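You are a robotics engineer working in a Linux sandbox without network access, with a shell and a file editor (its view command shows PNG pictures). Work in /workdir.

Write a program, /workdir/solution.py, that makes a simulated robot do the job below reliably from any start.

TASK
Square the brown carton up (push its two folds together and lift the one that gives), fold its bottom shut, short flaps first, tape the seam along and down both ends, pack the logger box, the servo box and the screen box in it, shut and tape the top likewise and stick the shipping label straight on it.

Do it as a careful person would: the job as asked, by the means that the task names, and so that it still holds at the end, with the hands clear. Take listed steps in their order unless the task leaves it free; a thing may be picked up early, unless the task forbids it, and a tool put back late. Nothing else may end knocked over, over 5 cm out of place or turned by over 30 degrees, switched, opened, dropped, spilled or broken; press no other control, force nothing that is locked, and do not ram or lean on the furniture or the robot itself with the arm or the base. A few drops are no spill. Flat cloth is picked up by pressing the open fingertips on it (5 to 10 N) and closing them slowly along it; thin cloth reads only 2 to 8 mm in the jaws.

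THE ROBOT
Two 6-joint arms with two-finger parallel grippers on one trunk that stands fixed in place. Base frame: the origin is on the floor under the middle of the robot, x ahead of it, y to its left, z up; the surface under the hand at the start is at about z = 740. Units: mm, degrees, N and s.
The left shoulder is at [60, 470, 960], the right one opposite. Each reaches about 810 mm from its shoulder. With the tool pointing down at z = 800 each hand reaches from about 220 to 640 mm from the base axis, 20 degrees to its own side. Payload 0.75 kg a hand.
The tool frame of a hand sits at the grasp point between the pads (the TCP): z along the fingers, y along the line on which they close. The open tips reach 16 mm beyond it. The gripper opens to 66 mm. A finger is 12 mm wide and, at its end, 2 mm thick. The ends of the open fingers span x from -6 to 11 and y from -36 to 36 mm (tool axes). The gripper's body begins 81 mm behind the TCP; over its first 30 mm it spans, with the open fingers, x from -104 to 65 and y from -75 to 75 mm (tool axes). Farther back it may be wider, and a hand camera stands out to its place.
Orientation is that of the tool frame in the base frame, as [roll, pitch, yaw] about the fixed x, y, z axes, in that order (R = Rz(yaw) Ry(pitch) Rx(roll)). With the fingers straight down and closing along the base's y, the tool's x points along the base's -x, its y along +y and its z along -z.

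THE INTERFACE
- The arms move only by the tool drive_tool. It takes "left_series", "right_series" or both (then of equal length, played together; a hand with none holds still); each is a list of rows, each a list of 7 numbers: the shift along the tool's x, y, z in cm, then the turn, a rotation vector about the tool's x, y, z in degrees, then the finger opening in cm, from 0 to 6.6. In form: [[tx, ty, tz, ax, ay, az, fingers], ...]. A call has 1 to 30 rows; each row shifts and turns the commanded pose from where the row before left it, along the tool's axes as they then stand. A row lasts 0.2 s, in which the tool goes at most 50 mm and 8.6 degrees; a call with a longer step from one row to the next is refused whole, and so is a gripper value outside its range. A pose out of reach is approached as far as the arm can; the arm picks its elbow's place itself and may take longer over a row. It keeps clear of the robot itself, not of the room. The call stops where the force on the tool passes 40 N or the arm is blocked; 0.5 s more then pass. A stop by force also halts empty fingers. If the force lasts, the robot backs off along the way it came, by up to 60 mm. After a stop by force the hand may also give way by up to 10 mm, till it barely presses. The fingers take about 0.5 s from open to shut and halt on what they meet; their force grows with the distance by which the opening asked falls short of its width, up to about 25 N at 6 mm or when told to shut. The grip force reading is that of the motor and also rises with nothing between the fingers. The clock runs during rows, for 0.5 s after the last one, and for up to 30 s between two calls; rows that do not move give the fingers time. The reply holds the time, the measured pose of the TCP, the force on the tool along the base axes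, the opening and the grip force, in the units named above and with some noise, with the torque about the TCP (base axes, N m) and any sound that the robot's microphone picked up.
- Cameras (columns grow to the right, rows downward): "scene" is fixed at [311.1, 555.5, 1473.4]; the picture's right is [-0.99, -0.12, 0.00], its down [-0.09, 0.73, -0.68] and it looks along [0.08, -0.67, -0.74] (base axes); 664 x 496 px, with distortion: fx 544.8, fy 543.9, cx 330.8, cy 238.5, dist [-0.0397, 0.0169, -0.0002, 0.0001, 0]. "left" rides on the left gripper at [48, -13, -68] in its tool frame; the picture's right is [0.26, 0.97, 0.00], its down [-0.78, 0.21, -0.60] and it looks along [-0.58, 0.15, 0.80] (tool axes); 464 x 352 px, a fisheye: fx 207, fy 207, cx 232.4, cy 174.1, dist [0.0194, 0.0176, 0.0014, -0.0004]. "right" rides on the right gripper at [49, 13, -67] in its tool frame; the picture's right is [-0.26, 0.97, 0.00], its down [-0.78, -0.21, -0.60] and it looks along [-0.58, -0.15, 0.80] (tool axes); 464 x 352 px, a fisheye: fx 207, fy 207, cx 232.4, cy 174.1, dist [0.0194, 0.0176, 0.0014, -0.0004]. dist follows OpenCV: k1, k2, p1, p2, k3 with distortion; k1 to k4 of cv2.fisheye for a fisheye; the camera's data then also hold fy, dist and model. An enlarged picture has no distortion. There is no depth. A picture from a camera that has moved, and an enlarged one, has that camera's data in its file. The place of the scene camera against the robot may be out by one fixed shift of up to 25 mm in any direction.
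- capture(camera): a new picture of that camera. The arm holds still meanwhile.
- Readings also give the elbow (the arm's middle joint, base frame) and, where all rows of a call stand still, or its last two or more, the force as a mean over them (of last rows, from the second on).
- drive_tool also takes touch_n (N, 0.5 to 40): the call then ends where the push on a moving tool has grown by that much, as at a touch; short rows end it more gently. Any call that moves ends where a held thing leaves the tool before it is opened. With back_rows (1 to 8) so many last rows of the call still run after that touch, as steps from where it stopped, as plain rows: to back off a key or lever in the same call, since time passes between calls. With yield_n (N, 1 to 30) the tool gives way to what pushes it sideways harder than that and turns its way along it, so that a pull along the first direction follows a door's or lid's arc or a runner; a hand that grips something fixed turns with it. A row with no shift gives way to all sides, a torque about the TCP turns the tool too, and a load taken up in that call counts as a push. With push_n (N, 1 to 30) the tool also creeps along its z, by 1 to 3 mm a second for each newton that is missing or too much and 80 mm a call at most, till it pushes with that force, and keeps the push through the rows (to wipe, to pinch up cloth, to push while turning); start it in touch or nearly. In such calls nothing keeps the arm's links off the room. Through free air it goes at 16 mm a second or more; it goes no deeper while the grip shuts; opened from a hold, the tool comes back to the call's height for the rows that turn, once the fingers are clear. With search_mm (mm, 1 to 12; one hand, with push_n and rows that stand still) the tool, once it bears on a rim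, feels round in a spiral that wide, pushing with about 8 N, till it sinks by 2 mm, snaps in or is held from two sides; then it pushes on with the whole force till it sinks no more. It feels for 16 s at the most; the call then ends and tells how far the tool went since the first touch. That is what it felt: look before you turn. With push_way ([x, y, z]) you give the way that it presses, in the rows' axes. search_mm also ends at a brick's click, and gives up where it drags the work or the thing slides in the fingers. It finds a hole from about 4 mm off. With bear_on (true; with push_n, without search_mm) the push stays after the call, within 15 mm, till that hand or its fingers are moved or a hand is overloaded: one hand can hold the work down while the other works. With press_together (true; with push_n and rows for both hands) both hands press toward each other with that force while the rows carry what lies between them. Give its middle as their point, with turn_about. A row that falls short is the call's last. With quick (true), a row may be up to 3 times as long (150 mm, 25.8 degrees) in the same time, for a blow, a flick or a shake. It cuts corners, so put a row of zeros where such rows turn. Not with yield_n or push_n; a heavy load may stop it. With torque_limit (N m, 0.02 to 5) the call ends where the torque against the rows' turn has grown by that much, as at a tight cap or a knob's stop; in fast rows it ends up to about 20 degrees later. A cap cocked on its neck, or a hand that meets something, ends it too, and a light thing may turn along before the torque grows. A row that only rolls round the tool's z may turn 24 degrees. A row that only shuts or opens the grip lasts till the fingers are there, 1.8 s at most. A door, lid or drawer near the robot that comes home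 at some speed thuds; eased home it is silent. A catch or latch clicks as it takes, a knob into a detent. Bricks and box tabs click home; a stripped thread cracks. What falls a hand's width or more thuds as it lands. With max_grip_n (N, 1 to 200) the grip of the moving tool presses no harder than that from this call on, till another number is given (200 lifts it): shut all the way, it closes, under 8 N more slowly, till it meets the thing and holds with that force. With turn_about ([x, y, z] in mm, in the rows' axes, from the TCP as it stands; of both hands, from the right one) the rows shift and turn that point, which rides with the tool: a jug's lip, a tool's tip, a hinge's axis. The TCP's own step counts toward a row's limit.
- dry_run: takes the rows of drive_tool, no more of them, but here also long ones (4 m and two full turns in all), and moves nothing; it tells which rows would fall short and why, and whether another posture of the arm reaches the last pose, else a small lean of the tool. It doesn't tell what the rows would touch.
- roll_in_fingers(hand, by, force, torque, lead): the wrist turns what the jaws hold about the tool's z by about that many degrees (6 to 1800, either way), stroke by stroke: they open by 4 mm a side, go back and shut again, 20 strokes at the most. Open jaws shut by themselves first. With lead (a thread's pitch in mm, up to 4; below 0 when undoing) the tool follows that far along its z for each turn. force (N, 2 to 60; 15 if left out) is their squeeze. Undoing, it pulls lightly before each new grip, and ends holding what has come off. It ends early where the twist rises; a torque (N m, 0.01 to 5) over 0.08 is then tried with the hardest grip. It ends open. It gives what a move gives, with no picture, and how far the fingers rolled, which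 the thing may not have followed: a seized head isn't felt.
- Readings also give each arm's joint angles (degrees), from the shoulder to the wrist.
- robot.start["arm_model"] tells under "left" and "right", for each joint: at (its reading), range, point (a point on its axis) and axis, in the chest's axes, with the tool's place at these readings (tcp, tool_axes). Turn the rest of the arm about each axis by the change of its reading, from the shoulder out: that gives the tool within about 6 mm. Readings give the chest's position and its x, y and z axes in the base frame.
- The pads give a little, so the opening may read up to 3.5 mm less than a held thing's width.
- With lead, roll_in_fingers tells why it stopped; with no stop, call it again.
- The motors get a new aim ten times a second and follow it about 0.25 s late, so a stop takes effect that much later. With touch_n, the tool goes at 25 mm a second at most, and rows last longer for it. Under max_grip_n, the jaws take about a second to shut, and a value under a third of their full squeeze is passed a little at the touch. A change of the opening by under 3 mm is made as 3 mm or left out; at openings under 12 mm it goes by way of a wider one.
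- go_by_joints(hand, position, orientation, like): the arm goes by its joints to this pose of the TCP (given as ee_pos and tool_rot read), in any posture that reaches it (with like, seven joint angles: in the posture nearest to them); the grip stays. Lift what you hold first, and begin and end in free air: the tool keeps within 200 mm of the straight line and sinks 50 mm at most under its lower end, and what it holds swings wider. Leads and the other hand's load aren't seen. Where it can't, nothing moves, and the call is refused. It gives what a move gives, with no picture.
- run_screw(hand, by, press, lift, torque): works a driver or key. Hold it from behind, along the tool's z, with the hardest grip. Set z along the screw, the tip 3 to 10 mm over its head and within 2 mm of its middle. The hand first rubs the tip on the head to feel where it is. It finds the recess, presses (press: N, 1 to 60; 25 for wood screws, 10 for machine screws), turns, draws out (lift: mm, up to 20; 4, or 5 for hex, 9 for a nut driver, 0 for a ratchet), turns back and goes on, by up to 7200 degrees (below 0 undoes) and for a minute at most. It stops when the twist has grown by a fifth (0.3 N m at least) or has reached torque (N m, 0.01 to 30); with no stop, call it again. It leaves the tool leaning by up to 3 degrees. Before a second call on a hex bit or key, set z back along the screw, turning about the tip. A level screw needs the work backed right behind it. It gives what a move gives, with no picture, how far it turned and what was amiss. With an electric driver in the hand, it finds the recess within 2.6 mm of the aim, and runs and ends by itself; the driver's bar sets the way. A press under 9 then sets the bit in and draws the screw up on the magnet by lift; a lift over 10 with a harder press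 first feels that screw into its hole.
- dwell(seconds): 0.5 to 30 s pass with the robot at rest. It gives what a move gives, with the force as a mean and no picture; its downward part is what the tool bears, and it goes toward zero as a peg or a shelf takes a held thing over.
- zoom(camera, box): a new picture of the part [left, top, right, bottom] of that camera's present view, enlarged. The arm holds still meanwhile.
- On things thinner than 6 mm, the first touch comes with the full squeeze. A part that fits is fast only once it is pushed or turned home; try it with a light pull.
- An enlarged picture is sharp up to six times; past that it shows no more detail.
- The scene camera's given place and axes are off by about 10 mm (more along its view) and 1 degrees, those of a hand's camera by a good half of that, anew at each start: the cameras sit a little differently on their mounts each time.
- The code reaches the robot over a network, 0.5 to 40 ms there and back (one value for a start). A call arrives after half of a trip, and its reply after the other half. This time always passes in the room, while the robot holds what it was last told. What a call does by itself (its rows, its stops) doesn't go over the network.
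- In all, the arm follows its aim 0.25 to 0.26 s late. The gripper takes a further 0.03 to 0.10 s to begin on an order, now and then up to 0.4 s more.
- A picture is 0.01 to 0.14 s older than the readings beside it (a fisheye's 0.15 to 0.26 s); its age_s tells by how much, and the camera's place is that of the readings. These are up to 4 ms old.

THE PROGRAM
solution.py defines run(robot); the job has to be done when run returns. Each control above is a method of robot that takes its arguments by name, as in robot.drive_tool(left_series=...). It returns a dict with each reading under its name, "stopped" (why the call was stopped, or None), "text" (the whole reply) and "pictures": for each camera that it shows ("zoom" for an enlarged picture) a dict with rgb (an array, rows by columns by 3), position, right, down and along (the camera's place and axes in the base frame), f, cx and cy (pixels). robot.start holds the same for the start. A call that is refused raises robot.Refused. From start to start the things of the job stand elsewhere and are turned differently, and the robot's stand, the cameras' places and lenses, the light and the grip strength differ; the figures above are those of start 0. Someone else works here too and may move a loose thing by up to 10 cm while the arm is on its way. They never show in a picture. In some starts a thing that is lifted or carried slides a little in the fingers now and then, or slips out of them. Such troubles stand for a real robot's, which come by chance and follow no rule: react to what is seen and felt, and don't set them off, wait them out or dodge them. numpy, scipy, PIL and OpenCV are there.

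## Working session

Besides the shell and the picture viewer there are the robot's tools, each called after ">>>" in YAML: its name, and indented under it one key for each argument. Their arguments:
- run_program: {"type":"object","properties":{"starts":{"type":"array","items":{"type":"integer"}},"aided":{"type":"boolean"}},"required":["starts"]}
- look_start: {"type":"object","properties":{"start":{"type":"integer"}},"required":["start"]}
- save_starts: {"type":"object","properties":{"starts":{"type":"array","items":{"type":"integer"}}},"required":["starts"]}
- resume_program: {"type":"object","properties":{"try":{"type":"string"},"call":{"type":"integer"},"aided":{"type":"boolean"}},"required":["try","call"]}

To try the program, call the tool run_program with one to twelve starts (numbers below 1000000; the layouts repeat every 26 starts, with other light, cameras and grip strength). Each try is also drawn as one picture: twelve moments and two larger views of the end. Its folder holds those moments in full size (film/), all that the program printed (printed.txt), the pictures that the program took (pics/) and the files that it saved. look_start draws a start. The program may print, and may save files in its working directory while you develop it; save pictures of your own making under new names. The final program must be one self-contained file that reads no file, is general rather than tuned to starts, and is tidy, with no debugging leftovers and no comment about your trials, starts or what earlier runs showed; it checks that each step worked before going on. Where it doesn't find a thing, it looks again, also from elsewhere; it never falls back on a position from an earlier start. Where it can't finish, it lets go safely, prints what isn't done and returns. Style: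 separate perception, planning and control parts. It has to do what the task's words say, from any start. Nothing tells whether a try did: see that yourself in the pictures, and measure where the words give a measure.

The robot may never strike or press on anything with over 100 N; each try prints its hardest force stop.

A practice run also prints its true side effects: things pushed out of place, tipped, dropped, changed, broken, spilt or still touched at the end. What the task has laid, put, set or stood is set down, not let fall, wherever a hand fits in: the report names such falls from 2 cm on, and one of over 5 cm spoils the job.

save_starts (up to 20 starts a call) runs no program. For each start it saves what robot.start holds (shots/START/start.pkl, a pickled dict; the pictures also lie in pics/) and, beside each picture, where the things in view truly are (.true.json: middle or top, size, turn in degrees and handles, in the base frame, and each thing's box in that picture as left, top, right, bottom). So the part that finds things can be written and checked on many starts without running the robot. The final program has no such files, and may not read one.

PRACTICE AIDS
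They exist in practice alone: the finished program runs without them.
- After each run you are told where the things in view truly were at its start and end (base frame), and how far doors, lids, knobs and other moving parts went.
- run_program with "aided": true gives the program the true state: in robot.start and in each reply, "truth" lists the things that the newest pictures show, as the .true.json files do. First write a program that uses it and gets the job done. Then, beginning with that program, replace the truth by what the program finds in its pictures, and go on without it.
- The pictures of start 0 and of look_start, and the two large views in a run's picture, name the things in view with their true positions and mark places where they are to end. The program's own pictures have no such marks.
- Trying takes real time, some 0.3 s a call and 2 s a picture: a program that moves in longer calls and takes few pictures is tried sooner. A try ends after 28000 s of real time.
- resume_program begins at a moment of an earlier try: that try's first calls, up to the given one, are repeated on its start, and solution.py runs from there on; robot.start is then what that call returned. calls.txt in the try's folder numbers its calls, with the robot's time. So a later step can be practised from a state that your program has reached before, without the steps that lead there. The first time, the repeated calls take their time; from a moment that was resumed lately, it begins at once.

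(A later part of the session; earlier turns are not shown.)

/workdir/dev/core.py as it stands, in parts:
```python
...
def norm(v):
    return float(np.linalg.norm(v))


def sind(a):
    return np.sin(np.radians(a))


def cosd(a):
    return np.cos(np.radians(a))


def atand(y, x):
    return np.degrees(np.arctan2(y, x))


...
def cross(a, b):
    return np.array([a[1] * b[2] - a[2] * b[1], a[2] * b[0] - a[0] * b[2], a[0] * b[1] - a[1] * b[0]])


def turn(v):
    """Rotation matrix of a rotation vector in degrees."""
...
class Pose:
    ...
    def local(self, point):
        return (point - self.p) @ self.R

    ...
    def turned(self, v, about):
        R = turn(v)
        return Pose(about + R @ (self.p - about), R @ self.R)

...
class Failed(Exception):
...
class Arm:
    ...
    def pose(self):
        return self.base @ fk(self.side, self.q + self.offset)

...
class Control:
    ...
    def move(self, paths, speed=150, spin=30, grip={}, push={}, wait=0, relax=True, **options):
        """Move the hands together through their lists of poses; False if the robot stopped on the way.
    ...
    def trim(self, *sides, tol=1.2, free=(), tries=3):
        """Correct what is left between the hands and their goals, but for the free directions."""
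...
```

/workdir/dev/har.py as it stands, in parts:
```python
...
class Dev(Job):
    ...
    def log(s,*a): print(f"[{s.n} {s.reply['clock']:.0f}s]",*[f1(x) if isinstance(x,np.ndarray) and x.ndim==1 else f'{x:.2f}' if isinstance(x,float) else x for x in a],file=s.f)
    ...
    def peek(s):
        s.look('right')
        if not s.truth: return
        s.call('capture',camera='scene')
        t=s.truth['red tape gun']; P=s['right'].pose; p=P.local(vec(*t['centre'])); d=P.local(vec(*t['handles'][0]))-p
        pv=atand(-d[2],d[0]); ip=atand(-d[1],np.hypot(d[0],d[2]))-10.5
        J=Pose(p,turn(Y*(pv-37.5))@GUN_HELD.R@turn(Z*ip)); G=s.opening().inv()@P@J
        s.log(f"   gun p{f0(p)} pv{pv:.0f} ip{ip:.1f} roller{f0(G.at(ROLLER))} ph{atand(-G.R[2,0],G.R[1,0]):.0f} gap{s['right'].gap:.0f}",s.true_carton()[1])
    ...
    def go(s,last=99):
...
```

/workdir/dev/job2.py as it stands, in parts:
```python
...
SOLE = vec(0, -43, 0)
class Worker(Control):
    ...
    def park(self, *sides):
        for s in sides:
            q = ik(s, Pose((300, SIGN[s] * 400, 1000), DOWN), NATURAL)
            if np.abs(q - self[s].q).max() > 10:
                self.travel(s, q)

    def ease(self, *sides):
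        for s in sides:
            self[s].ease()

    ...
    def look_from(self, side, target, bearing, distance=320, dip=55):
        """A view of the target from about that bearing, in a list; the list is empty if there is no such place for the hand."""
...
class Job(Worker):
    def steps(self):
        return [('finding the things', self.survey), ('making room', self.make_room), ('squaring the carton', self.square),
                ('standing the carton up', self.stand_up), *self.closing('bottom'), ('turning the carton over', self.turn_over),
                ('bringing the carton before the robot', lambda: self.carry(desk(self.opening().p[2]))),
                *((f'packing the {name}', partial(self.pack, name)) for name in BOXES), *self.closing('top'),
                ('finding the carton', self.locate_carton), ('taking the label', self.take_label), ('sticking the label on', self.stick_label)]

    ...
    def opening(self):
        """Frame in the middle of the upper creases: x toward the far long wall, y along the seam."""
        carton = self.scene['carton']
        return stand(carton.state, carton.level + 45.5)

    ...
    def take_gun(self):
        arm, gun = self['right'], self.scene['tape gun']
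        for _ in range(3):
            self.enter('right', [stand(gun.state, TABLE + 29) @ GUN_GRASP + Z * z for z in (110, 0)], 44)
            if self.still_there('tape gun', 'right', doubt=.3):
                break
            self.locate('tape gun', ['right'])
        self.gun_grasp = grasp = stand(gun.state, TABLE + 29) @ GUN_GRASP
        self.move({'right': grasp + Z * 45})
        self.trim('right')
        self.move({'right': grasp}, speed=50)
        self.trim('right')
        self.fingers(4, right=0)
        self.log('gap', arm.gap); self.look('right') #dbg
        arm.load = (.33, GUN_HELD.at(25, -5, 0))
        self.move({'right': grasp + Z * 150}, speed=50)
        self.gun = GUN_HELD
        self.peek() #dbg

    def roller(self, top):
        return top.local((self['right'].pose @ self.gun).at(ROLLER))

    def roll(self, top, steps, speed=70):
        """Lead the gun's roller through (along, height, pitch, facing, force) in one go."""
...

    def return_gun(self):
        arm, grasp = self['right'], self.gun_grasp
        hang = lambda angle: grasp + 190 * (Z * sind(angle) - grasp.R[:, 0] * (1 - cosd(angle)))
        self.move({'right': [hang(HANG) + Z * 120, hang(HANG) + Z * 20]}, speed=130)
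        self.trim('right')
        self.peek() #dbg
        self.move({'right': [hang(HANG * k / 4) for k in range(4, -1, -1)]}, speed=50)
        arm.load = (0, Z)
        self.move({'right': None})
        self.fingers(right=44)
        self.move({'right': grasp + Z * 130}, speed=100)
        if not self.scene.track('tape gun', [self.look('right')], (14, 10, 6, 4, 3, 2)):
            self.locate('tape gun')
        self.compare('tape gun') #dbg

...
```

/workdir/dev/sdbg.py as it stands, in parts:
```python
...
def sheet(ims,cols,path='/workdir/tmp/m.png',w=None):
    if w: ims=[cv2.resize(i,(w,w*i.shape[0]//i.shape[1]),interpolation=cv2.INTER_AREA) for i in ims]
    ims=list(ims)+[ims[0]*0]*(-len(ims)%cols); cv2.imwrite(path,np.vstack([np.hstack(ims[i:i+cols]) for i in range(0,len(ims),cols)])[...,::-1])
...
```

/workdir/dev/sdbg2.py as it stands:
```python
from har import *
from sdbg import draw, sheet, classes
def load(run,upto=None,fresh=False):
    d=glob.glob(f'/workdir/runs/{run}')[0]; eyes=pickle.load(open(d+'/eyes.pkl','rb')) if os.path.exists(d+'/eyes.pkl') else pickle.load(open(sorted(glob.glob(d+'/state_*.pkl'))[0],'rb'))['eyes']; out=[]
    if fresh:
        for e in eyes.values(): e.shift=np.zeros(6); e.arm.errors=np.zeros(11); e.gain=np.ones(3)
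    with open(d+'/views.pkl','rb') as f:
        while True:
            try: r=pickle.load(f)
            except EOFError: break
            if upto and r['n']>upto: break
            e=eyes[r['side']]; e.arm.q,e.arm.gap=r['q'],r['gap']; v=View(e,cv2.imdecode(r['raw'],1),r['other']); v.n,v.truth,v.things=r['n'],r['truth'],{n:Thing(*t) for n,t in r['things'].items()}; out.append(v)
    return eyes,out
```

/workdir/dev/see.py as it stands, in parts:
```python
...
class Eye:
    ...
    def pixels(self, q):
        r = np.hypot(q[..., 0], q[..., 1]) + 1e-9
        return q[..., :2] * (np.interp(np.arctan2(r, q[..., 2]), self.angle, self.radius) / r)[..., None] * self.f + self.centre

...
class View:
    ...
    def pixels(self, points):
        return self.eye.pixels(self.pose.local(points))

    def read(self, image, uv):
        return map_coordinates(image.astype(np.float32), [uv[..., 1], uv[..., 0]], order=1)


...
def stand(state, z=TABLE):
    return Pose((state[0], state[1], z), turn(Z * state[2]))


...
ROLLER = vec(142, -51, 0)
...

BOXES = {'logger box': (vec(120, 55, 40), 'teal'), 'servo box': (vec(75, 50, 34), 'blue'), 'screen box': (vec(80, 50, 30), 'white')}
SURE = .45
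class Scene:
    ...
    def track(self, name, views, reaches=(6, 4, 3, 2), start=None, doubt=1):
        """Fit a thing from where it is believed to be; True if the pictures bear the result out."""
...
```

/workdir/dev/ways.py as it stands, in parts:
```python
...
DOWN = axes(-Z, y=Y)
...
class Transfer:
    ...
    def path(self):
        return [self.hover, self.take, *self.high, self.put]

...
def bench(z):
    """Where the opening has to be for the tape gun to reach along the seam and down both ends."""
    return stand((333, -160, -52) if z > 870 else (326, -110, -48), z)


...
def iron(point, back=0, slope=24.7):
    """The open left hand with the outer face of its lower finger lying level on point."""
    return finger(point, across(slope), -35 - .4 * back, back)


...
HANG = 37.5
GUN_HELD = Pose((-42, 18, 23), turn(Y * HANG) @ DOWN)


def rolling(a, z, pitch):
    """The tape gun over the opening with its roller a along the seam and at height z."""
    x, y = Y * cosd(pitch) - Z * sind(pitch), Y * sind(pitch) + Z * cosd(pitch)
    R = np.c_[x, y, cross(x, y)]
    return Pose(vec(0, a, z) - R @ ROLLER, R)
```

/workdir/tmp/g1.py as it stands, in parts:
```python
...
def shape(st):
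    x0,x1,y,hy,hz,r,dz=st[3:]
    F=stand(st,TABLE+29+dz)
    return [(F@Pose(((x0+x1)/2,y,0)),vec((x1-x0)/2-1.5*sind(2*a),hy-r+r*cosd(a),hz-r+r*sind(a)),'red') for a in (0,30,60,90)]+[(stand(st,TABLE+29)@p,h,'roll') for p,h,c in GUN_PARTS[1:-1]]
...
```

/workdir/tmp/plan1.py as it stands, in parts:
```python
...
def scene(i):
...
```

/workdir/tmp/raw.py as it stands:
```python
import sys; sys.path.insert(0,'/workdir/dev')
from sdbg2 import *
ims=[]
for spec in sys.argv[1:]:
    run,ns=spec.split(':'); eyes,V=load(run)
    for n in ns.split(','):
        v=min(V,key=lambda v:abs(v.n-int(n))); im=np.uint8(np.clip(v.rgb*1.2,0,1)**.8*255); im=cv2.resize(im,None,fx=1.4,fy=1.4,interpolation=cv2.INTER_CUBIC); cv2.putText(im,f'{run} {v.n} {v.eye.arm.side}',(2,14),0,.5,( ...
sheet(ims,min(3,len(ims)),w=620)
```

```bash
cd /workdir && python - <<'E'
import re
s=open('dev/ways.py').read()
s=s.replace("stand((333, -160, -52) if z > 870 else (326, -110, -48), z)","stand((335, -152, -50) if z > 870 else (335, -103, -47), z)")
s=s.replace("GUN_HELD = Pose((-42, 18, 23), turn(Y * HANG) @ DOWN)\n","GUN_HELD = Pose((-39, 17, 31), turn(Y * 39) @ DOWN)\n")
s=s[:s.index("def rolling(")]+'''def held_gun(give):
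    """The tape gun in the tool's frame when it has given way between the fingers by that angle."""
    return GUN_HELD @ Pose().turned(Z * give, GUN_HELD.local(np.zeros(3)))


def rolling(a, z, pitch, give=0):
    """Tool pose over the opening that has the gun's roller a along the seam and at height z."""
    x, y = Y * cosd(pitch) - Z * sind(pitch), Y * sind(pitch) + Z * cosd(pitch)
    R = np.c_[x, y, cross(x, y)]
    return Pose(vec(0, a, z) - R @ ROLLER, R) @ held_gun(give).inv()
'''
open('dev/ways.py','w').write(s)

s=open('dev/see.py').read()
s=s.replace("BOXES = {",'''def taped(views, top):
    """For each millimetre up the near end, along the seam and down the far end: whether tape is seen on it."""
    s, x = np.meshgrid(np.arange(-170., 171), (-46, -38, -12, 12, 38, 46))
    down = np.maximum(np.abs(s) - 113.5, 0)
    points = top.at(np.dstack([x, np.clip(s, -113.5, 113.5), 1.75 - down]))
    outward = np.where(down[..., None] > 0, np.sign(s)[..., None] * top.R[:, 1], Z)
    votes = np.zeros(s.shape[1])
    for v in views:
        sight, uv = v.pose.p - points, v.pixels(points)
        facing = (outward * sight).sum(2) / np.linalg.norm(sight, axis=2) * v.read(v.free, uv)
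        pale = v.read(v.rgb[..., 2], uv) / (v.read(v.rgb[..., 0], uv) + .01)
        votes += np.where(pale[2:4].max(0) < .65 * np.median(pale[[0, 1, 4, 5]], 0), 1, -1) * np.maximum(facing.min(0) - .15, 0)
    return uniform_filter1d(votes, 5) > 0


BOXES = {''',1)
open('dev/see.py','w').write(s)

s=open('dev/job2.py').read()
a,b=s.index("    def roller(self, top):"),s.index("    def return_gun(self):")
s=s[:a]+'''    def roll(self, top, *steps, speed=60):
        """Lead the gun's roller through (along, height, pitch, give, facing, force); the hand keeps its place but for a push down."""
        arm = self['right']
        pushes = [-top.R @ vec(0, cosd(facing), sind(facing)) * force for *_, facing, force in steps]
        if not self.move({'right': [top @ rolling(*step[:4]) for step in steps]}, push={'right': (pushes, GUN_HELD.at(ROLLER))}, speed=speed, relax=False):
            raise Failed('the tape gun is stopped')
        error = arm.error
        error[:3] += np.cross(np.radians(error[3:]), arm.pose.R @ GUN_HELD.at(ROLLER))
        self.log('roll', np.array(steps[-1], float), 'e', error[:3] @ top.R, error[3:] @ top.R, 'F', arm.force @ top.R, 'gap', arm.gap) #dbg
        error = arm.error
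        error[2] *= steps[-1][4] != 90
        arm.fix -= .6 * error

    def tape(self):
        """Roll tape up the far end, along the seam and down the near end, while the left hand keeps the carton down."""
        left, right, top = self['left'], self['right'], self.opening()
        hold = lambda x, a, lift=0: top @ iron(vec(x, a, 2 + lift))
        over = lambda a, z, pitch, x=0: top @ (rolling(a, z, pitch) + X * x)
        self.move({'right': [right.goal + Z * 110, over(60, 140, 20, 110), over(140, 70, 40, 50), over(145, 20, 72), over(136, -48, 79)]}, speed=120)
        self.trim('right')
        self.peek() #dbg
        for give in (0, 3, 6, 6):
            self.roll(top, (125, -48, 79, give, 0, give))
            self.peek() #dbg
        for z in (-34, -18, -2):
            self.roll(top, (125, z, 78, 6, 0, 6))
        self.peek() #dbg
        self.roll(top, (124, 7, 78, 5.5, 25, 6), (120, 12, 78, 5, 50, 6), (112, 13.3, 78, 4.5, 75, 8), (98, 13.3, 78, 4, 90, 10), speed=40)
        self.peek() #dbg
        self.roll(top, (45, 13.3, 78, 4, 90, 10))
        left.ease()
        self.move({'left': left.pose + Z * 25}, speed=50)
        self.move({'left': [hold(-70, -40, 30), hold(-70, 70, 30)]}, speed=120)
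        self.roll(top, (-70, 13.3, 78, 4, 90, 10))
        self.move({'left': hold(25, 70, 20)}, speed=120)
        self.trim('left')
        self.move({'left': hold(25, 70)}, push={'left': (-12 * Z, SOLE)}, speed=30, relax=False)
        self.peek() #dbg
        self.roll(top, (-110, 13.3, 76, 3, 90, 10), (-140, 8, 74, 3, 90, 8), speed=50)
        self.peek() #dbg
        right.ease()
        self.roll(top, (-145, 2, 60, 0, 180, 0), (-137, 0, 39, 0, 180, 0))
        self.trim('right')
        self.peek() #dbg
        for give in (0, -3, -6, -6):
            self.roll(top, (-125, -5, 42, give, 180, -give))
            self.peek() #dbg
        for z in (-20, -35, -50):
            self.roll(top, (-125, z, 42, -6, 180, 6))
        self.peek() #dbg
        for pitch in (47, 51, 55, 59):
            self.roll(top, (-125, -50, pitch, -6, 180, 5))
            if 'snap' in self.reply['text']:
                break
        self.peek() #dbg
        right.ease()
        self.move({'right': [over(-145, -44, 50), over(-150, 50, 52)]}, speed=100)
        left.ease()
        self.move({'left': left.pose + Z * 70}, speed=100)
        self.park('left')

    def tape_seen(self):
        """Lengths of tape on the near end, the seam and the far end."""
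        top = self.opening()
        way = atand(top.R[1, 1], top.R[0, 1])
        views = self.look_from('right', top.at(0, -80, -20), way + 15, 330, 42) + self.look_from('left', top.at(0, 80, -20), way - 150, 330, 42)
        self.scene.track('carton', views, doubt=.3)
        seen = taped(views, self.opening())
        self.log('tape', ''.join('.#'[int(k)] for k in seen[::5])) #dbg
        return seen[:57].sum(), seen[57:-57].sum(), seen[-57:].sum()

'''+s[b:]
s=s.replace("        self.gun = GUN_HELD\n","")
open('dev/job2.py','w').write(s)
E
cat > solution.py <<'E'
import sys; sys.path.insert(0,'/workdir/dev')
from har import *
def run(robot):
    d=Dev(robot); d.go(10); d.log(d.tape_seen())
E
python -c "
import sys; sys.path.insert(0,'dev')
from sdbg2 import *
eyes,V=load('096_start8')
for ns in ((526,529),(863,866)):
    vs=[v for v in V if v.n in ns]; c=vs[0].things['carton']
    print(''.join('.#'[int(k)] for k in taped(vs,stand(c.state,c.level+45.5))[::5]))
"
```

```text
............##############################################...........
............##############################################...........
```

>>> resume_program:
  try: "096_start8"
  call: 467
  aided: true

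```text
start 8: the program ran to its end; ended at 733 s after 105 calls; force stops 0; side effects: none; picture: runs/097_start8/film.png
truly, at the start (base frame, mm): brown carton middle [423.0, -112.0, 742.0], turned -89.0 degrees; logger box middle [317.0, 213.0, 760.0], turned 15.0 degrees; brown carton inside top [384.0, -113.0, 818.0], turned -89.0 degrees; servo box middle [456.0, 180.0, 757.0], turned -87.0 degrees; screen box middle [608.0, 67.0, 755.0], turned -126.0 degrees; shipping label middle [612.0, -223.0, 815.0], turned -118.0 degrees; brown carton left bottom flap middle [343.0, -78.0, 748.0], turned to 0.0 degrees (shut 90.0, open 0.0); brown carton front bottom flap middle [340.0, -114.0, 742.0], turned to 0.0 degrees (shut 90.0, open 0.0); brown carton left wall middle [423.0, -77.0, 748.0], turned to 2.0 degrees (shut 90.0, open 0.0); brown carton back bottom flap middle [342.0, -263.0, 751.0], turned to 0.0 degrees (shut 90.0, open 0.0); brown carton back wall middle [426.0, -262.0, 751.0], turned to 178.0 degrees (shut 90.0, open 0.0); brown carton left top flap middle [503.0, -76.0, 748.0], turned to 0.0 degrees (shut 90.0, open 0.0); brown carton front top flap middle [507.0, -111.0, 742.0], turned to 0.0 degrees (shut 90.0, open 0.0); brown carton back top flap middle [510.0, -261.0, 751.0], turned to 0.0 degrees (shut 90.0, open 0.0); label feeder middle [635.0, -235.0, 777.0], turned -118.0 degrees
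truly, at the end (base frame, mm): brown carton middle [284.0, -97.0, 861.0], turned -143.0 degrees; logger box middle [369.0, 459.0, 760.0], turned 88.0 degrees; brown carton inside top [330.0, -158.0, 901.0], turned -143.0 degrees; servo box middle [486.0, 400.0, 757.0], turned -100.0 degrees; screen box middle [558.0, 106.0, 765.0], turned -128.0 degrees; shipping label middle [612.0, -223.0, 815.0], turned -118.0 degrees; brown carton right bottom flap middle [273.0, -201.0, 903.0], turned to 90.0 degrees (shut 90.0, open 0.0); brown carton right wall middle [243.0, -226.0, 861.0], turned to 91.2 degrees (shut 90.0, open 0.0); brown carton left bottom flap middle [391.0, -113.0, 903.0], turned to 90.0 degrees (shut 90.0, open 0.0); brown carton left wall middle [420.0, -89.0, 861.0], turned to 91.2 degrees (shut 90.0, open 0.0); brown carton front bottom flap middle [307.0, -128.0, 907.0], turned to 89.8 degrees (shut 90.0, open 0.0); brown carton back bottom flap middle [356.0, -187.0, 907.0], turned to 90.3 degrees (shut 90.0, open 0.0); brown carton right top flap middle [243.0, -225.0, 782.0], turned to -0.0 degrees (shut 90.0, open 0.0); brown carton left top flap middle [420.0, -89.0, 782.0], turned to 0.0 degrees (shut 90.0, open 0.0); brown carton back wall middle [380.0, -217.0, 861.0], turned to 88.8 degrees (shut 90.0, open 0.0); brown carton front top flap middle [284.0, -98.0, 778.0], turned to 1.4 degrees (shut 90.0, open 0.0)
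truly, parts that move: brown carton left bottom flap turns from 90 (shut) to 0 (open) degrees: 0 at the start, 0 to 93.9 on the way, 90 at the end; brown carton front bottom flap turns from 90 (shut) to 0 (open) degrees: 0 at the start, 0 to 90.3 on the way, 89.8 at the end; brown carton left wall turns from 90 (shut) to 0 (open) degrees: 2 at the start, 2 to 135 on the way, 91.2 at the end; brown carton back bottom flap turns from 90 (shut) to 0 (open) degrees: 0 at the start, -1.9 to 90.3 on the way, 90.3 at the end; brown carton back wall turns from 90 (shut) to 0 (open) degrees: 178 at the start, 45 to 178 on the way, 88.8 at the end; brown carton left top flap turns from 90 (shut) to 0 (open) degrees: 0 at the start, 0 to 0 on the way, 0 at the end; brown carton front top flap turns from 90 (shut) to 0 (open) degrees: 0 at the start, -0.2 to 6 on the way, 1.4 at the end; brown carton back top flap turns from 90 (shut) to 0 (open) degrees: 0 at the start, -1.2 to 3.9 on the way, 0.5 at the end
ok | 565 calls 724s sim 153s real
```

```bash
cd /workdir; cut -c1-135 runs/097_start8/log.txt | sed 's/ c\[.*//'
```

```text
[467 629s] resumed /workdir/runs/096_start8/key_8.pkl 0.07
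[467 629s] ===== taping the bottom
[473 639s]    gun p[-35 18 31] pv40 ip-0.5 roller[-8 134 -45] ph80 gap22
[474 640s] roll [125.0 -48.0 79.0 0.0 0.0 0.0] e [1.0 2.9 -0.9] [0.4 0.1 0.0] F [4.2 22.8 -0.9] gap 21.80
[477 641s]    gun p[-34 17 31] pv40 ip-0.4 roller[-6 126 -45] ph79 gap22
[478 642s] roll [125.0 -48.0 79.0 3.0 0.0 3.0] e [0.2 5.9 -0.8] [1.5 -0.2 1.1] F [-3.0 -13.8 -7.3] gap 22.10
[481 643s]    gun p[-35 18 30] pv40 ip1.2 roller[-8 123 -46] ph80 gap22
[482 644s] roll [125.0 -48.0 79.0 6.0 0.0 6.0] e [-1.0 -2.8 0.1] [-0.5 0.1 0.2] F [-3.7 -14.4 -7.9] gap 23.50
[485 645s]    gun p[-34 23 30] pv40 ip6.8 roller[-10 125 -46] ph79 gap23
[486 646s] roll [125.0 -48.0 79.0 6.0 0.0 6.0] e [-1.8 -2.9 -2.7] [-0.9 0.2 -0.2] F [2.1 15.2 0.1] gap 23.50
[489 647s]    gun p[-34 23 30] pv40 ip6.8 roller[-9 125 -49] ph79 gap24
[490 648s] roll [125.0 -34.0 78.0 6.0 0.0 6.0] e [-1.1 -2.9 3.0] [-0.2 -0.1 0.1] F [0.2 10.4 -9.9] gap 23.50
[491 649s] roll [125.0 -18.0 78.0 6.0 0.0 6.0] e [-1.1 -3.2 -1.8] [-0.7 0.2 0.0] F [-4.4 -16.5 -10.6] gap 23.50
[492 650s] roll [125.0 -2.0 78.0 6.0 0.0 6.0] e [-0.0 -3.4 0.6] [-1.0 -0.0 -0.8] F [-3.8 -18.2 -11.8] gap 23.50
[495 651s]    gun p[-33 23 31] pv40 ip6.9 roller[-10 124 1] ph78 gap24
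[496 653s] >> heard: rip
[496 653s] roll [98.0 13.3 78.0 4.0 90.0 10.0] e [5.6 5.9 -0.0] [1.0 -0.7 0.2] F [3.7 20.1 5.9] gap 21.90
[499 654s]    gun p[-36 17 32] pv41 ip0.7 roller[-5 92 15] ph80 gap22
[500 656s] >> heard: rip
[500 656s] roll [45.0 13.3 78.0 4.0 90.0 10.0] e [3.5 3.5 -0.2] [0.8 -0.4 -0.1] F [3.4 15.2 5.2] gap 21.90
[503 663s] >> heard: rip, rip
[503 663s] roll [-70.0 13.3 78.0 4.0 90.0 10.0] e [1.1 -0.4 0.4] [0.2 -0.1 0.2] F [2.1 9.7 3.6] gap 21.80
[511 671s]    gun p[-38 16 32] pv39 ip-0.2 roller[-4 -87 14] ph82 gap22
[512 674s] >> heard: rip
[512 674s] roll [-140.0 8.0 74.0 3.0 90.0 8.0] e [-1.5 -5.6 -1.3] [-1.4 0.2 -0.4] F [0.5 9.4 -0.6] gap 21.80
[515 675s]    gun p[-38 16 32] pv39 ip-0.5 roller[-6 -158 6] ph79 gap22
[516 678s] roll [-137.0 0.0 39.0 0.0 180.0 0.0] e [-0.0 -3.7 -4.6] [-1.4 0.6 -0.7] F [2.6 2.8 -1.0] gap 21.80
[521 681s]    gun p[-39 16 32] pv39 ip-0.8 roller[-3 -138 -1] ph39 gap22
[522 682s] roll [-125.0 -5.0 42.0 0.0 180.0 0.0] e [0.9 0.7 1.0] [0.5 -0.3 -0.1] F [-1.9 -5.2 -8.2] gap 21.80
[525 683s]    gun p[-39 16 33] pv39 ip-0.5 roller[-4 -125 -6] ph42 gap22
[526 684s] roll [-125.0 -5.0 42.0 -3.0 180.0 3.0] e [-0.9 -0.6 -1.7] [-0.4 0.2 -0.0] F [2.4 3.0 -2.0] gap 22.30
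[529 685s]    gun p[-40 13 33] pv39 ip-3.7 roller[-5 -127 -9] ph43 gap22
[530 686s] roll [-125.0 -5.0 42.0 -6.0 180.0 6.0] e [-0.1 1.0 1.0] [0.1 0.4 -0.2] F [2.4 3.0 -0.4] gap 23.40
[533 687s]    gun p[-41 10 34] pv39 ip-7.1 roller[-6 -126 -8] ph43 gap23
[534 688s] roll [-125.0 -5.0 42.0 -6.0 180.0 6.0] e [-0.4 1.3 1.3] [0.3 0.4 -0.1] F [2.1 -1.4 -4.2] gap 23.30
[537 689s]    gun p[-41 10 34] pv39 ip-7.2 roller[-6 -126 -8] ph43 gap23
[538 690s] roll [-125.0 -20.0 42.0 -6.0 180.0 6.0] e [0.4 1.9 2.5] [0.7 -0.3 0.2] F [-1.2 -2.4 1.6] gap 23.40
[539 691s] roll [-125.0 -35.0 42.0 -6.0 180.0 6.0] e [1.7 2.1 2.0] [0.6 -0.5 0.2] F [0.6 -3.0 1.1] gap 23.40
[540 692s] roll [-125.0 -50.0 42.0 -6.0 180.0 6.0] e [0.0 2.1 1.2] [0.7 -0.2 0.3] F [0.2 -2.5 1.3] gap 23.40
[543 693s]    gun p[-41 10 34] pv39 ip-7.6 roller[-4 -126 -54] ph43 gap23
[544 694s] roll [-125.0 -50.0 47.0 -6.0 180.0 5.0] e [1.2 1.9 1.3] [0.2 -0.1 -0.1] F [-1.6 -8.4 -7.8] gap 23.40
[545 695s] >> heard: snap
[545 695s] roll [-125.0 -50.0 51.0 -6.0 180.0 5.0] e [0.8 0.4 0.1] [0.2 -0.3 -0.0] F [-1.8 -8.3 -6.6] gap 23.40
[548 696s]    gun p[-40 10 34] pv39 ip-8.1 roller[-4 -130 -54] ph53 gap23
[552 703s] SAVED 9 call 552
[552 703s] ===== putting the tape gun back
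[559 713s]    gun p[-40 14 31] pv40 ip-7.2 roller[535 70 -126] ph51 gap23
[565 724s]   see tape gun [574.0 -478.0 0.7] share 0.73 err [1.0 -0.0 0.7] z769 t0
[565 724s] SAVED 10 call 565
[572 733s] tape .............###########################################.............
[572 733s] (np.int64(0), np.int64(216), np.int64(0))
```

```bash
cd /workdir && python tmp/raw.py 097_start8:568,572,494
```

```text
(no output)
```

View /workdir/tmp/m.png

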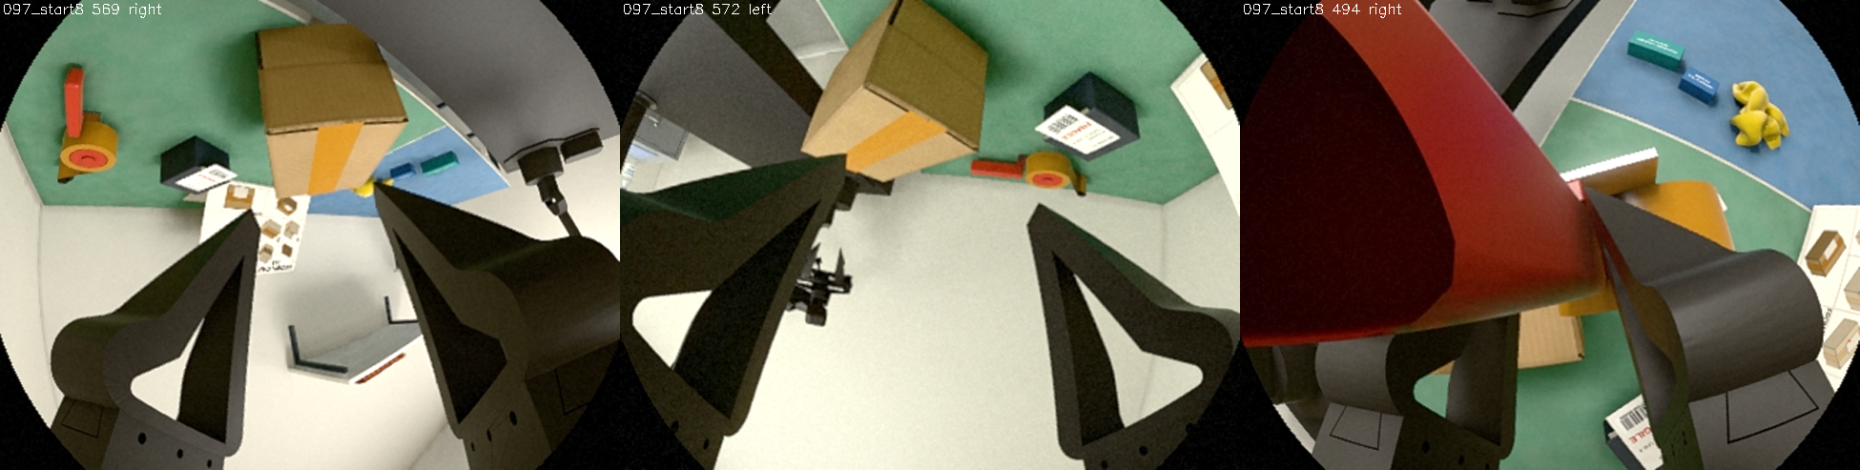

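```bash
cd /workdir && python - <<'E'
s=open('dev/job2.py').read()
a,b=s.index("        for give in (0, 3, 6, 6):"),s.index("        self.roll(top, (45, 13.3, 78, 4, 90, 10))")
s=s[:a]+'''        self.roll(top, (125, -50, 78, 0, 0, 0))
        self.roll(top, (125, -50, 78, 3, 0, 6), (125, -26, 75, 7, 0, 6), (125, -2, 71, 11, 0, 6), (123, 7, 70, 11, 25, 8), (118, 11.5, 71, 10, 50, 10),
                  (110, 13.3, 74, 8, 75, 10), (95, 13.3, 78, 4, 90, 10), speed=60)
        self.peek() #dbg
'''+s[b:]
a,b=s.index("        self.roll(top, (-110, 13.3, 76, 3, 90, 10)"),s.index("        right.ease()\n        self.move({'right': [over(-145")
s=s[:a]+'''        self.roll(top, (-110, 13.3, 78, 0, 90, 10), (-132, 8, 76, 0, 90, 8), speed=50)
        right.ease()
        self.roll(top, (-140, 2, 60, 0, 180, 0), (-134, 0, 38, 0, 180, 0))
        self.trim('right')
        self.peek() #dbg
        self.roll(top, (-125, 0, 38, 0, 180, 0))
        self.roll(top, (-125, -2, 40, -3.5, 180, 6), (-125, -50, 46, -11, 180, 6), speed=50)
        self.peek() #dbg
        for pitch in (51, 55, 59):
            self.roll(top, (-125, -50, pitch, -11, 180, 5))
            if 'snap' in self.reply['text']:
                break
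        self.peek() #dbg
'''+s[b:]
open('dev/job2.py','w').write(s)
E
```

```text
(no output)
```

>>> resume_program:
  try: "096_start8"
  call: 467
  aided: true

```text
start 8: the program ran to its end; ended at 713 s after 63 calls; force stops 0; side effects: none; picture: runs/098_start8/film.png
truly, at the start (base frame, mm): brown carton middle [423.0, -112.0, 742.0], turned -89.0 degrees; logger box middle [317.0, 213.0, 760.0], turned 15.0 degrees; brown carton inside top [384.0, -113.0, 818.0], turned -89.0 degrees; servo box middle [456.0, 180.0, 757.0], turned -87.0 degrees; screen box middle [608.0, 67.0, 755.0], turned -126.0 degrees; shipping label middle [612.0, -223.0, 815.0], turned -118.0 degrees; brown carton left bottom flap middle [343.0, -78.0, 748.0], turned to 0.0 degrees (shut 90.0, open 0.0); brown carton front bottom flap middle [340.0, -114.0, 742.0], turned to 0.0 degrees (shut 90.0, open 0.0); brown carton left wall middle [423.0, -77.0, 748.0], turned to 2.0 degrees (shut 90.0, open 0.0); brown carton back bottom flap middle [342.0, -263.0, 751.0], turned to 0.0 degrees (shut 90.0, open 0.0); brown carton back wall middle [426.0, -262.0, 751.0], turned to 178.0 degrees (shut 90.0, open 0.0); brown carton left top flap middle [503.0, -76.0, 748.0], turned to 0.0 degrees (shut 90.0, open 0.0); brown carton front top flap middle [507.0, -111.0, 742.0], turned to 0.0 degrees (shut 90.0, open 0.0); brown carton back top flap middle [510.0, -261.0, 751.0], turned to 0.0 degrees (shut 90.0, open 0.0); label feeder middle [635.0, -235.0, 777.0], turned -118.0 degrees
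truly, at the end (base frame, mm): brown carton middle [285.0, -99.0, 861.0], turned -142.0 degrees; logger box middle [369.0, 459.0, 760.0], turned 88.0 degrees; brown carton inside top [331.0, -160.0, 901.0], turned -142.0 degrees; servo box middle [486.0, 400.0, 757.0], turned -100.0 degrees; screen box middle [558.0, 106.0, 765.0], turned -128.0 degrees; shipping label middle [612.0, -223.0, 815.0], turned -118.0 degrees; brown carton right bottom flap middle [274.0, -203.0, 903.0], turned to 89.9 degrees (shut 90.0, open 0.0); brown carton right wall middle [244.0, -227.0, 861.0], turned to 91.2 degrees (shut 90.0, open 0.0); brown carton left bottom flap middle [392.0, -115.0, 903.0], turned to 89.9 degrees (shut 90.0, open 0.0); brown carton left wall middle [421.0, -91.0, 861.0], turned to 91.2 degrees (shut 90.0, open 0.0); brown carton front bottom flap middle [308.0, -129.0, 907.0], turned to 89.8 degrees (shut 90.0, open 0.0); brown carton back bottom flap middle [358.0, -188.0, 907.0], turned to 90.2 degrees (shut 90.0, open 0.0); brown carton right top flap middle [244.0, -227.0, 782.0], turned to -0.0 degrees (shut 90.0, open 0.0); brown carton left top flap middle [421.0, -91.0, 782.0], turned to 0.0 degrees (shut 90.0, open 0.0); brown carton back wall middle [381.0, -219.0, 861.0], turned to 88.8 degrees (shut 90.0, open 0.0); brown carton front top flap middle [285.0, -100.0, 778.0], turned to 2.1 degrees (shut 90.0, open 0.0)
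truly, parts that move: brown carton left bottom flap turns from 90 (shut) to 0 (open) degrees: 0 at the start, 0 to 89.9 on the way, 89.9 at the end; brown carton front bottom flap turns from 90 (shut) to 0 (open) degrees: 0 at the start, 0 to 89.9 on the way, 89.8 at the end; brown carton left wall turns from 90 (shut) to 0 (open) degrees: 2 at the start, 2 to 91.2 on the way, 91.2 at the end; brown carton back bottom flap turns from 90 (shut) to 0 (open) degrees: 0 at the start, 0 to 90.2 on the way, 90.2 at the end; brown carton back wall turns from 90 (shut) to 0 (open) degrees: 178 at the start, 88.8 to 178 on the way, 88.8 at the end; brown carton left top flap turns from 90 (shut) to 0 (open) degrees: 0 at the start, 0 to 0 on the way, 0 at the end; brown carton front top flap turns from 90 (shut) to 0 (open) degrees: 0 at the start, 0 to 4.1 on the way, 2.1 at the end; brown carton back top flap turns from 90 (shut) to 0 (open) degrees: 0 at the start, 0 to 1.4 on the way, 1.4 at the end
ok | 523 calls 704s sim 112s real
```

```bash
cd /workdir && cat > tmp/L <<'E'
#!/bin/bash
# last run's log, short
d=$(ls -d /workdir/runs/* | sort | tail -1); cut -c1-${1:-135} $d/log.txt | sed 's/ c\[.*//'
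E
chmod +x tmp/L; tmp/L
```

```text
[467 629s] resumed /workdir/runs/096_start8/key_8.pkl 0.07
[467 629s] ===== taping the bottom
[475 642s]    gun p[-34 16 30] pv40 ip-0.9 roller[-12 132 -44] ph80 gap22
[476 643s] roll [125.0 -50.0 78.0 0.0 0.0 0.0] e [-1.5 2.6 1.0] [0.7 -0.1 0.5] F [4.7 23.1 -1.9] gap 21.80
[477 646s] >> heard: rip, rip
[477 646s] roll [95.0 13.3 78.0 4.0 90.0 10.0] e [0.2 0.7 -2.3] [0.5 -0.4 1.3] F [2.7 18.9 3.7] gap 24.00
[480 647s]    gun p[-33 24 31] pv41 ip8.1 roller[-13 109 15] ph73 gap24
[481 648s] >> heard: rip
[481 648s] roll [45.0 13.3 78.0 4.0 90.0 10.0] e [3.1 0.3 -0.7] [-0.0 -0.2 -0.4] F [2.8 14.3 5.6] gap 21.80
[484 656s] >> heard: rip, rip
[484 656s] roll [-70.0 13.3 78.0 4.0 90.0 10.0] e [2.1 -0.1 -0.1] [-0.2 -0.2 -0.1] F [2.0 10.8 2.6] gap 21.80
[490 661s]    gun p[-37 17 32] pv39 ip0.1 roller[-2 -85 14] ph82 gap22
[491 664s] >> heard: rip
[491 664s] roll [-132.0 8.0 76.0 0.0 90.0 8.0] e [-1.5 -6.6 -3.8] [-1.4 0.2 -0.3] F [1.8 8.0 -0.4] gap 21.80
[492 666s] roll [-134.0 0.0 38.0 0.0 180.0 0.0] e [-2.1 -4.5 -4.7] [-1.3 0.6 -0.4] F [2.2 4.1 -0.1] gap 21.80
[496 669s]    gun p[-38 16 32] pv39 ip-0.3 roller[-4 -134 1] ph38 gap22
[497 670s] roll [-125.0 0.0 38.0 0.0 180.0 0.0] e [2.6 1.9 2.2] [0.7 -0.5 0.1] F [-2.2 -6.2 -7.2] gap 21.80
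[498 672s] >> heard: snap
[498 672s] roll [-125.0 -50.0 46.0 -11.0 180.0 6.0] e [-2.6 0.0 -1.9] [-0.4 1.0 -0.0] F [5.3 -3.5 1.1] gap 25.00
[501 672s]    gun p[-43 5 31] pv36 ip-12.1 roller[3 -129 -55] ph48 gap25
[502 674s] roll [-125.0 -50.0 51.0 -11.0 180.0 5.0] e [-1.9 -1.5 -0.7] [0.0 0.2 0.2] F [-3.1 -11.1 -5.5] gap 25.10
[503 674s] roll [-125.0 -50.0 55.0 -11.0 180.0 5.0] e [-1.5 -0.8 0.1] [-0.2 -0.0 0.2] F [-3.0 -11.9 -7.2] gap 25.50
[504 676s] roll [-125.0 -50.0 59.0 -11.0 180.0 5.0] e [-3.0 0.3 3.6] [0.3 0.3 0.3] F [-1.4 -14.0 -1.9] gap 26.10
[507 676s]    gun p[-44 2 29] pv34 ip-14.9 roller[10 -138 -52] ph63 gap26
[511 684s] SAVED 9 call 511
[511 684s] ===== putting the tape gun back
[517 693s]    gun p[-41 15 32] pv40 ip-6.6 roller[537 74 -126] ph50 gap23
[523 704s]   see tape gun [578.0 -480.0 0.5] share 0.69 err [2.0 0.0 0.5] z769 t0
[523 704s] SAVED 10 call 523
[530 712s] tape .............###########################################.########....
[530 712s] (np.int64(0), np.int64(219), np.int64(41))
```

```bash
cd /workdir && cat > tmp/crop.py <<'E'
"""crop.py RUN: enlarged ends of the carton in the last two views"""
import sys; sys.path.insert(0,'/workdir/dev')
from sdbg2 import *
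ims=[]
for run in sys.argv[1:]:
  run,*ns=run.split(':'); eyes,V=load(run)
  for v in ([v for v in V if str(v.n) in ns] or V[-2:]):
    c=v.things['carton']; top=stand(c.state,c.level+45.5); a=-113 if v.eye.arm.side=='right' else 113
    u=v.pixels(top.at(0,a,0)).astype(int); im=np.uint8(np.clip(v.rgb*1.2,0,1)**.8*255); im=np.pad(im,((80,80),(80,80),(0,0)))[u[1]+20:u[1]+140,u[0]:u[0]+160]
    ims.append(cv2.resize(im,None,fx=4,fy=4,interpolation=cv2.INTER_CUBIC))
sheet(ims,2)
E
python tmp/crop.py 098_start8
```

```text
(no output)
```

View /workdir/tmp/m.png

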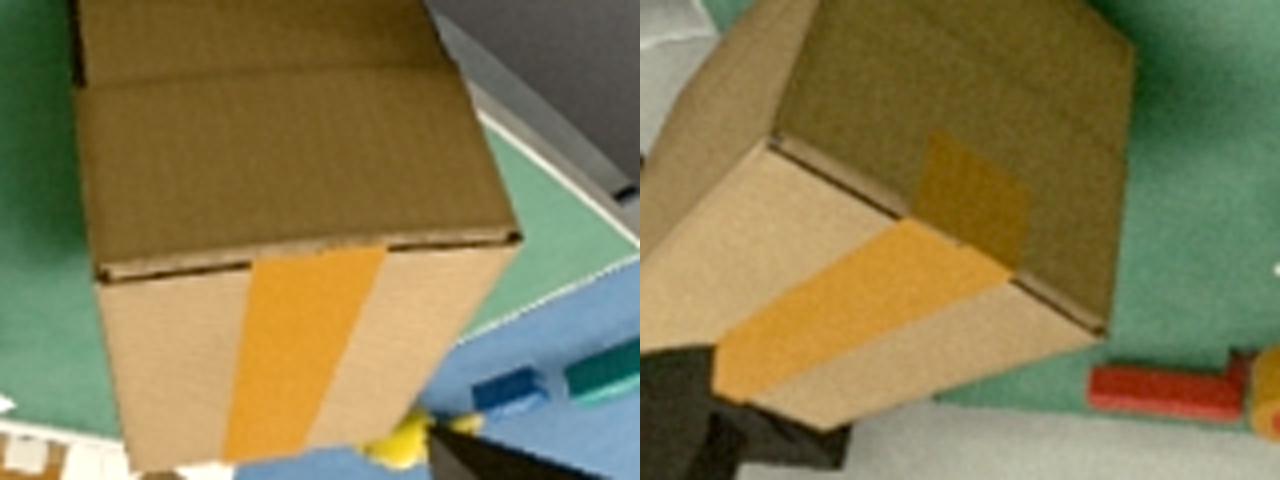

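```bash
cd /workdir && python - <<'E'
s=open('dev/job2.py').read()
a,b=s.index("        self.roll(top, (-140, 2, 60, 0, 180, 0)"),s.index("        right.ease()\n        self.move({'right': [over(-145")
s=s[:a]+'''        self.roll(top, (-140, 2, 60, 0, 180, 0), (-133, 0, 30, 0, 180, 0))
        self.trim('right')
        self.roll(top, (-125, 0, 30, 0, 180, 0))
        self.peek() #dbg
        self.roll(top, (-125, -4, 34, -5, 180, 7), (-125, -42, 42, -12, 180, 7), speed=70)
        self.peek() #dbg
        for pitch in (47, 51, 55, 59):
            self.roll(top, (-125, -44, pitch, -12, 180, 5))
            if 'snap' in self.reply['text']:
                break
        self.peek() #dbg
'''+s[b:]
open('dev/job2.py','w').write(s)
E
```

```text
(no output)
```

>>> resume_program:
  try: "096_start8"
  call: 467
  aided: true

```text
start 8: the program crashed; ended at 669 s after 28 calls; force stops 0; side effects: parcel back bottom is still touched; parcel gun is still touched; parcel front bottom is still touched; picture: runs/099_start8/film.png
truly, at the start (base frame, mm): brown carton middle [423.0, -112.0, 742.0], turned -89.0 degrees; logger box middle [317.0, 213.0, 760.0], turned 15.0 degrees; brown carton inside top [384.0, -113.0, 818.0], turned -89.0 degrees; servo box middle [456.0, 180.0, 757.0], turned -87.0 degrees; screen box middle [608.0, 67.0, 755.0], turned -126.0 degrees; shipping label middle [612.0, -223.0, 815.0], turned -118.0 degrees; brown carton left bottom flap middle [343.0, -78.0, 748.0], turned to 0.0 degrees (shut 90.0, open 0.0); brown carton front bottom flap middle [340.0, -114.0, 742.0], turned to 0.0 degrees (shut 90.0, open 0.0); brown carton left wall middle [423.0, -77.0, 748.0], turned to 2.0 degrees (shut 90.0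, open 0.0); brown carton back bottom flap middle [342.0, -263.0, 751.0], turned to 0.0 degrees (shut 90.0, open 0.0); brown carton back wall middle [426.0, -262.0, 751.0], turned to 178.0 degrees (shut 90.0, open 0.0); brown carton left top flap middle [503.0, -76.0, 748.0], turned to 0.0 degrees (shut 90.0, open 0.0); brown carton front top flap middle [507.0, -111.0, 742.0], turned to 0.0 degrees (shut 90.0, open 0.0); brown carton back top flap middle [510.0, -261.0, 751.0], turned to 0.0 degrees (shut 90.0, open 0.0); label feeder middle [635.0, -235.0, 777.0], turned -118.0 degrees
truly, at the end (base frame, mm): brown carton middle [285.0, -99.0, 861.0], turned -143.0 degrees; logger box middle [369.0, 459.0, 760.0], turned 88.0 degrees; brown carton inside top [331.0, -160.0, 901.0], turned -143.0 degrees; servo box middle [486.0, 400.0, 757.0], turned -100.0 degrees; screen box middle [558.0, 106.0, 765.0], turned -128.0 degrees; shipping label middle [612.0, -223.0, 815.0], turned -118.0 degrees; brown carton left bottom flap middle [392.0, -115.0, 903.0], turned to 89.9 degrees (shut 90.0, open 0.0); red tape gun middle [157.0, -293.0, 1026.0], turned 37.0 degrees; brown carton back bottom flap middle [357.0, -188.0, 907.0], turned to 90.2 degrees (shut 90.0, open 0.0); brown carton left wall middle [421.0, -91.0, 861.0], turned to 91.2 degrees (shut 90.0, open 0.0); brown carton front bottom flap middle [308.0, -129.0, 907.0], turned to 89.8 degrees (shut 90.0, open 0.0); brown carton back wall middle [381.0, -219.0, 861.0], turned to 88.8 degrees (shut 90.0, open 0.0); brown carton right bottom flap middle [274.0, -203.0, 903.0], turned to 89.9 degrees (shut 90.0, open 0.0); brown carton left top flap middle [421.0, -91.0, 782.0], turned to 0.0 degrees (shut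 90.0, open 0.0); brown carton right wall middle [244.0, -227.0, 861.0], turned to 91.2 degrees (shut 90.0, open 0.0); brown carton front top flap middle [286.0, -100.0, 778.0], turned to 2.6 degrees (shut 90.0, open 0.0)
truly, parts that move: brown carton left bottom flap turns from 90 (shut) to 0 (open) degrees: 0 at the start, 0 to 89.9 on the way, 89.9 at the end; brown carton front bottom flap turns from 90 (shut) to 0 (open) degrees: 0 at the start, 0 to 89.8 on the way, 89.8 at the end; brown carton left wall turns from 90 (shut) to 0 (open) degrees: 2 at the start, 2 to 91.2 on the way, 91.2 at the end; brown carton back bottom flap turns from 90 (shut) to 0 (open) degrees: 0 at the start, 0 to 90.2 on the way, 90.2 at the end; brown carton back wall turns from 90 (shut) to 0 (open) degrees: 178 at the start, 88.8 to 178 on the way, 88.8 at the end; brown carton left top flap turns from 90 (shut) to 0 (open) degrees: 0 at the start, 0 to 0 on the way, 0 at the end; brown carton front top flap turns from 90 (shut) to 0 (open) degrees: 0 at the start, 0 to 4.4 on the way, 2.6 at the end; brown carton back top flap turns from 90 (shut) to 0 (open) degrees: 0 at the start, 0 to 0 on the way, 0 at the end
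FAILED taping the bottom: the tape gun is stopped | 494 calls 669s sim 70s real
Traceback (most recent call last):
  File "/workdir/dev/core.py", line 269, in call
    reply = getattr(self.robot, name)(**args)
Refused: it found no way there; nothing moved

During handling of the above exception, another exception occurred:

Traceback (most recent call last):
  File "solution.py", line 4, in run
    d=Dev(robot); d.go(10); d.log(d.tape_seen())
                                  ~~~~~~~~~~~^^
  File "/workdir/dev/job2.py", line 546, in tape_seen
    views = self.look_from('right', top.at(0, -80, -20), way + 15, 330, 42) + self.look_from('left', top.at(0, 80, -20), way - 150, 330, 42)
            ~~~~~~~~~~~~~~^^^^^^^^^^^^^^^^^^^^^^^^^^^^^^^^^^^^^^^^^^^^^^^^^
  File "/workdir/dev/job2.py", line 66, in look_from
    self.travel(side, q)
    ~~~~~~~~~~~^^^^^^^^^
  File "/workdir/dev/job2.py", line 30, in travel
    if all(self.jump(side, fk(side, q), q) for a, b in zip(vias, vias[1:]) for q in hops(side, a, b)):
       ~~~^^^^^^^^^^^^^^^^^^^^^^^^^^^^^^^^^^^^^^^^^^^^^^^^^^^^^^^^^^^^^^^^^^^^^^^^^^^^^^^^^^^^^^^^^^^
  File "/workdir/dev/job2.py", line 30, in <genexpr>
    if all(self.jump(side, fk(side, q), q) for a, b in zip(vias, vias[1:]) for q in hops(side, a, b)):
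           ~~~~~~~~~^^^^^^^^^^^^^^^^^^^^^^
  File "/workdir/dev/core.py", line 287, in jump
    reply = self.call('go_by_joints', hand=side, position=sent.p.tolist(), like=np.insert(q, 2, 0).tolist(),
  File "/workdir/dev/har.py", line 33, in call
    s.n+=1; r=super().call(name,**k); s.upd(r)
              ~~~~~~~~~~~~^^^^^^^^^^
  File "/workdir/dev/core.py", line 271, in call
    raise Failed(f'the robot refuses a move: {refusal}')
core.Failed: the robot refuses a move: it found no way there; nothing moved
```

```bash
cd /workdir && tmp/L
```

```text
[467 629s] resumed /workdir/runs/096_start8/key_8.pkl 0.07
[467 629s] ===== taping the bottom
[475 642s]    gun p[-35 17 31] pv40 ip-0.7 roller[-8 132 -45] ph80 gap22
[476 643s] roll [125.0 -50.0 78.0 0.0 0.0 0.0] e [-0.7 2.7 1.3] [0.6 -0.2 0.2] F [4.6 23.0 -2.0] gap 21.80
[477 646s] >> heard: rip, rip
[477 646s] roll [95.0 13.3 78.0 4.0 90.0 10.0] e [0.6 0.9 -2.6] [0.7 -0.4 1.4] F [2.9 20.2 4.5] gap 24.00
[480 647s]    gun p[-33 24 30] pv41 ip8.3 roller[-11 110 14] ph73 gap24
[481 648s] >> heard: rip
[481 648s] roll [45.0 13.3 78.0 4.0 90.0 10.0] e [3.2 0.6 -0.7] [-0.1 -0.4 -0.6] F [2.9 15.1 5.2] gap 21.80
[484 656s] >> heard: rip, rip
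[484 656s] roll [-70.0 13.3 78.0 4.0 90.0 10.0] e [3.2 0.2 -0.1] [-0.0 -0.4 0.0] F [1.8 9.9 2.7] gap 21.80
[492 664s]    gun p[-37 17 32] pv40 ip0.4 roller[-3 -84 14] ph82 gap22
[493 666s] >> heard: rip
[493 666s] roll [-132.0 8.0 76.0 0.0 90.0 8.0] e [-1.5 -7.8 -3.7] [-1.7 0.3 -0.6] F [1.2 7.7 -1.7] gap 21.80
[494 669s] >> right hand out of reach, approached as far as the arm can: row 15 (row 15: the arm would meet the robot's body; short by 
[494 669s] FAILED taping the bottom: the tape gun is stopped
```

```bash
cd /workdir && python - <<'E'
s=open('dev/job2.py').read()
a,b=s.index("        self.roll(top, (-140, 2, 60, 0, 180, 0)"),s.index("        right.ease()\n        self.move({'right': [over(-145")
s=s[:a]+'''        self.roll(top, (-140, 2, 60, 0, 180, 0), (-133, 2, 37, 0, 180, 0))
        self.trim('right')
        self.roll(top, (-125, 2, 37, 0, 180, 0))
        self.peek() #dbg
        self.roll(top, (-125, 0, 39, -3, 180, 7), (-125, -24, 44, -9, 180, 7), speed=70)
        self.peek() #dbg
        self.roll(top, (-125, -46, 46, -13, 180, 7), speed=70)
        self.peek() #dbg
        for pitch in (51, 55, 59):
            if 'snap' in self.reply['text']:
                break
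            self.roll(top, (-125, -46, pitch, -12, 180, 5))
        self.peek() #dbg
'''+s[b:]
open('dev/job2.py','w').write(s)
E
cat > solution.py <<'E'
import sys; sys.path.insert(0,'/workdir/dev')
from har import *
def run(robot):
    d=Dev(robot); d.go(10)
    if d.at==10: d.log(d.tape_seen())
E
```

```text
(no output)
```

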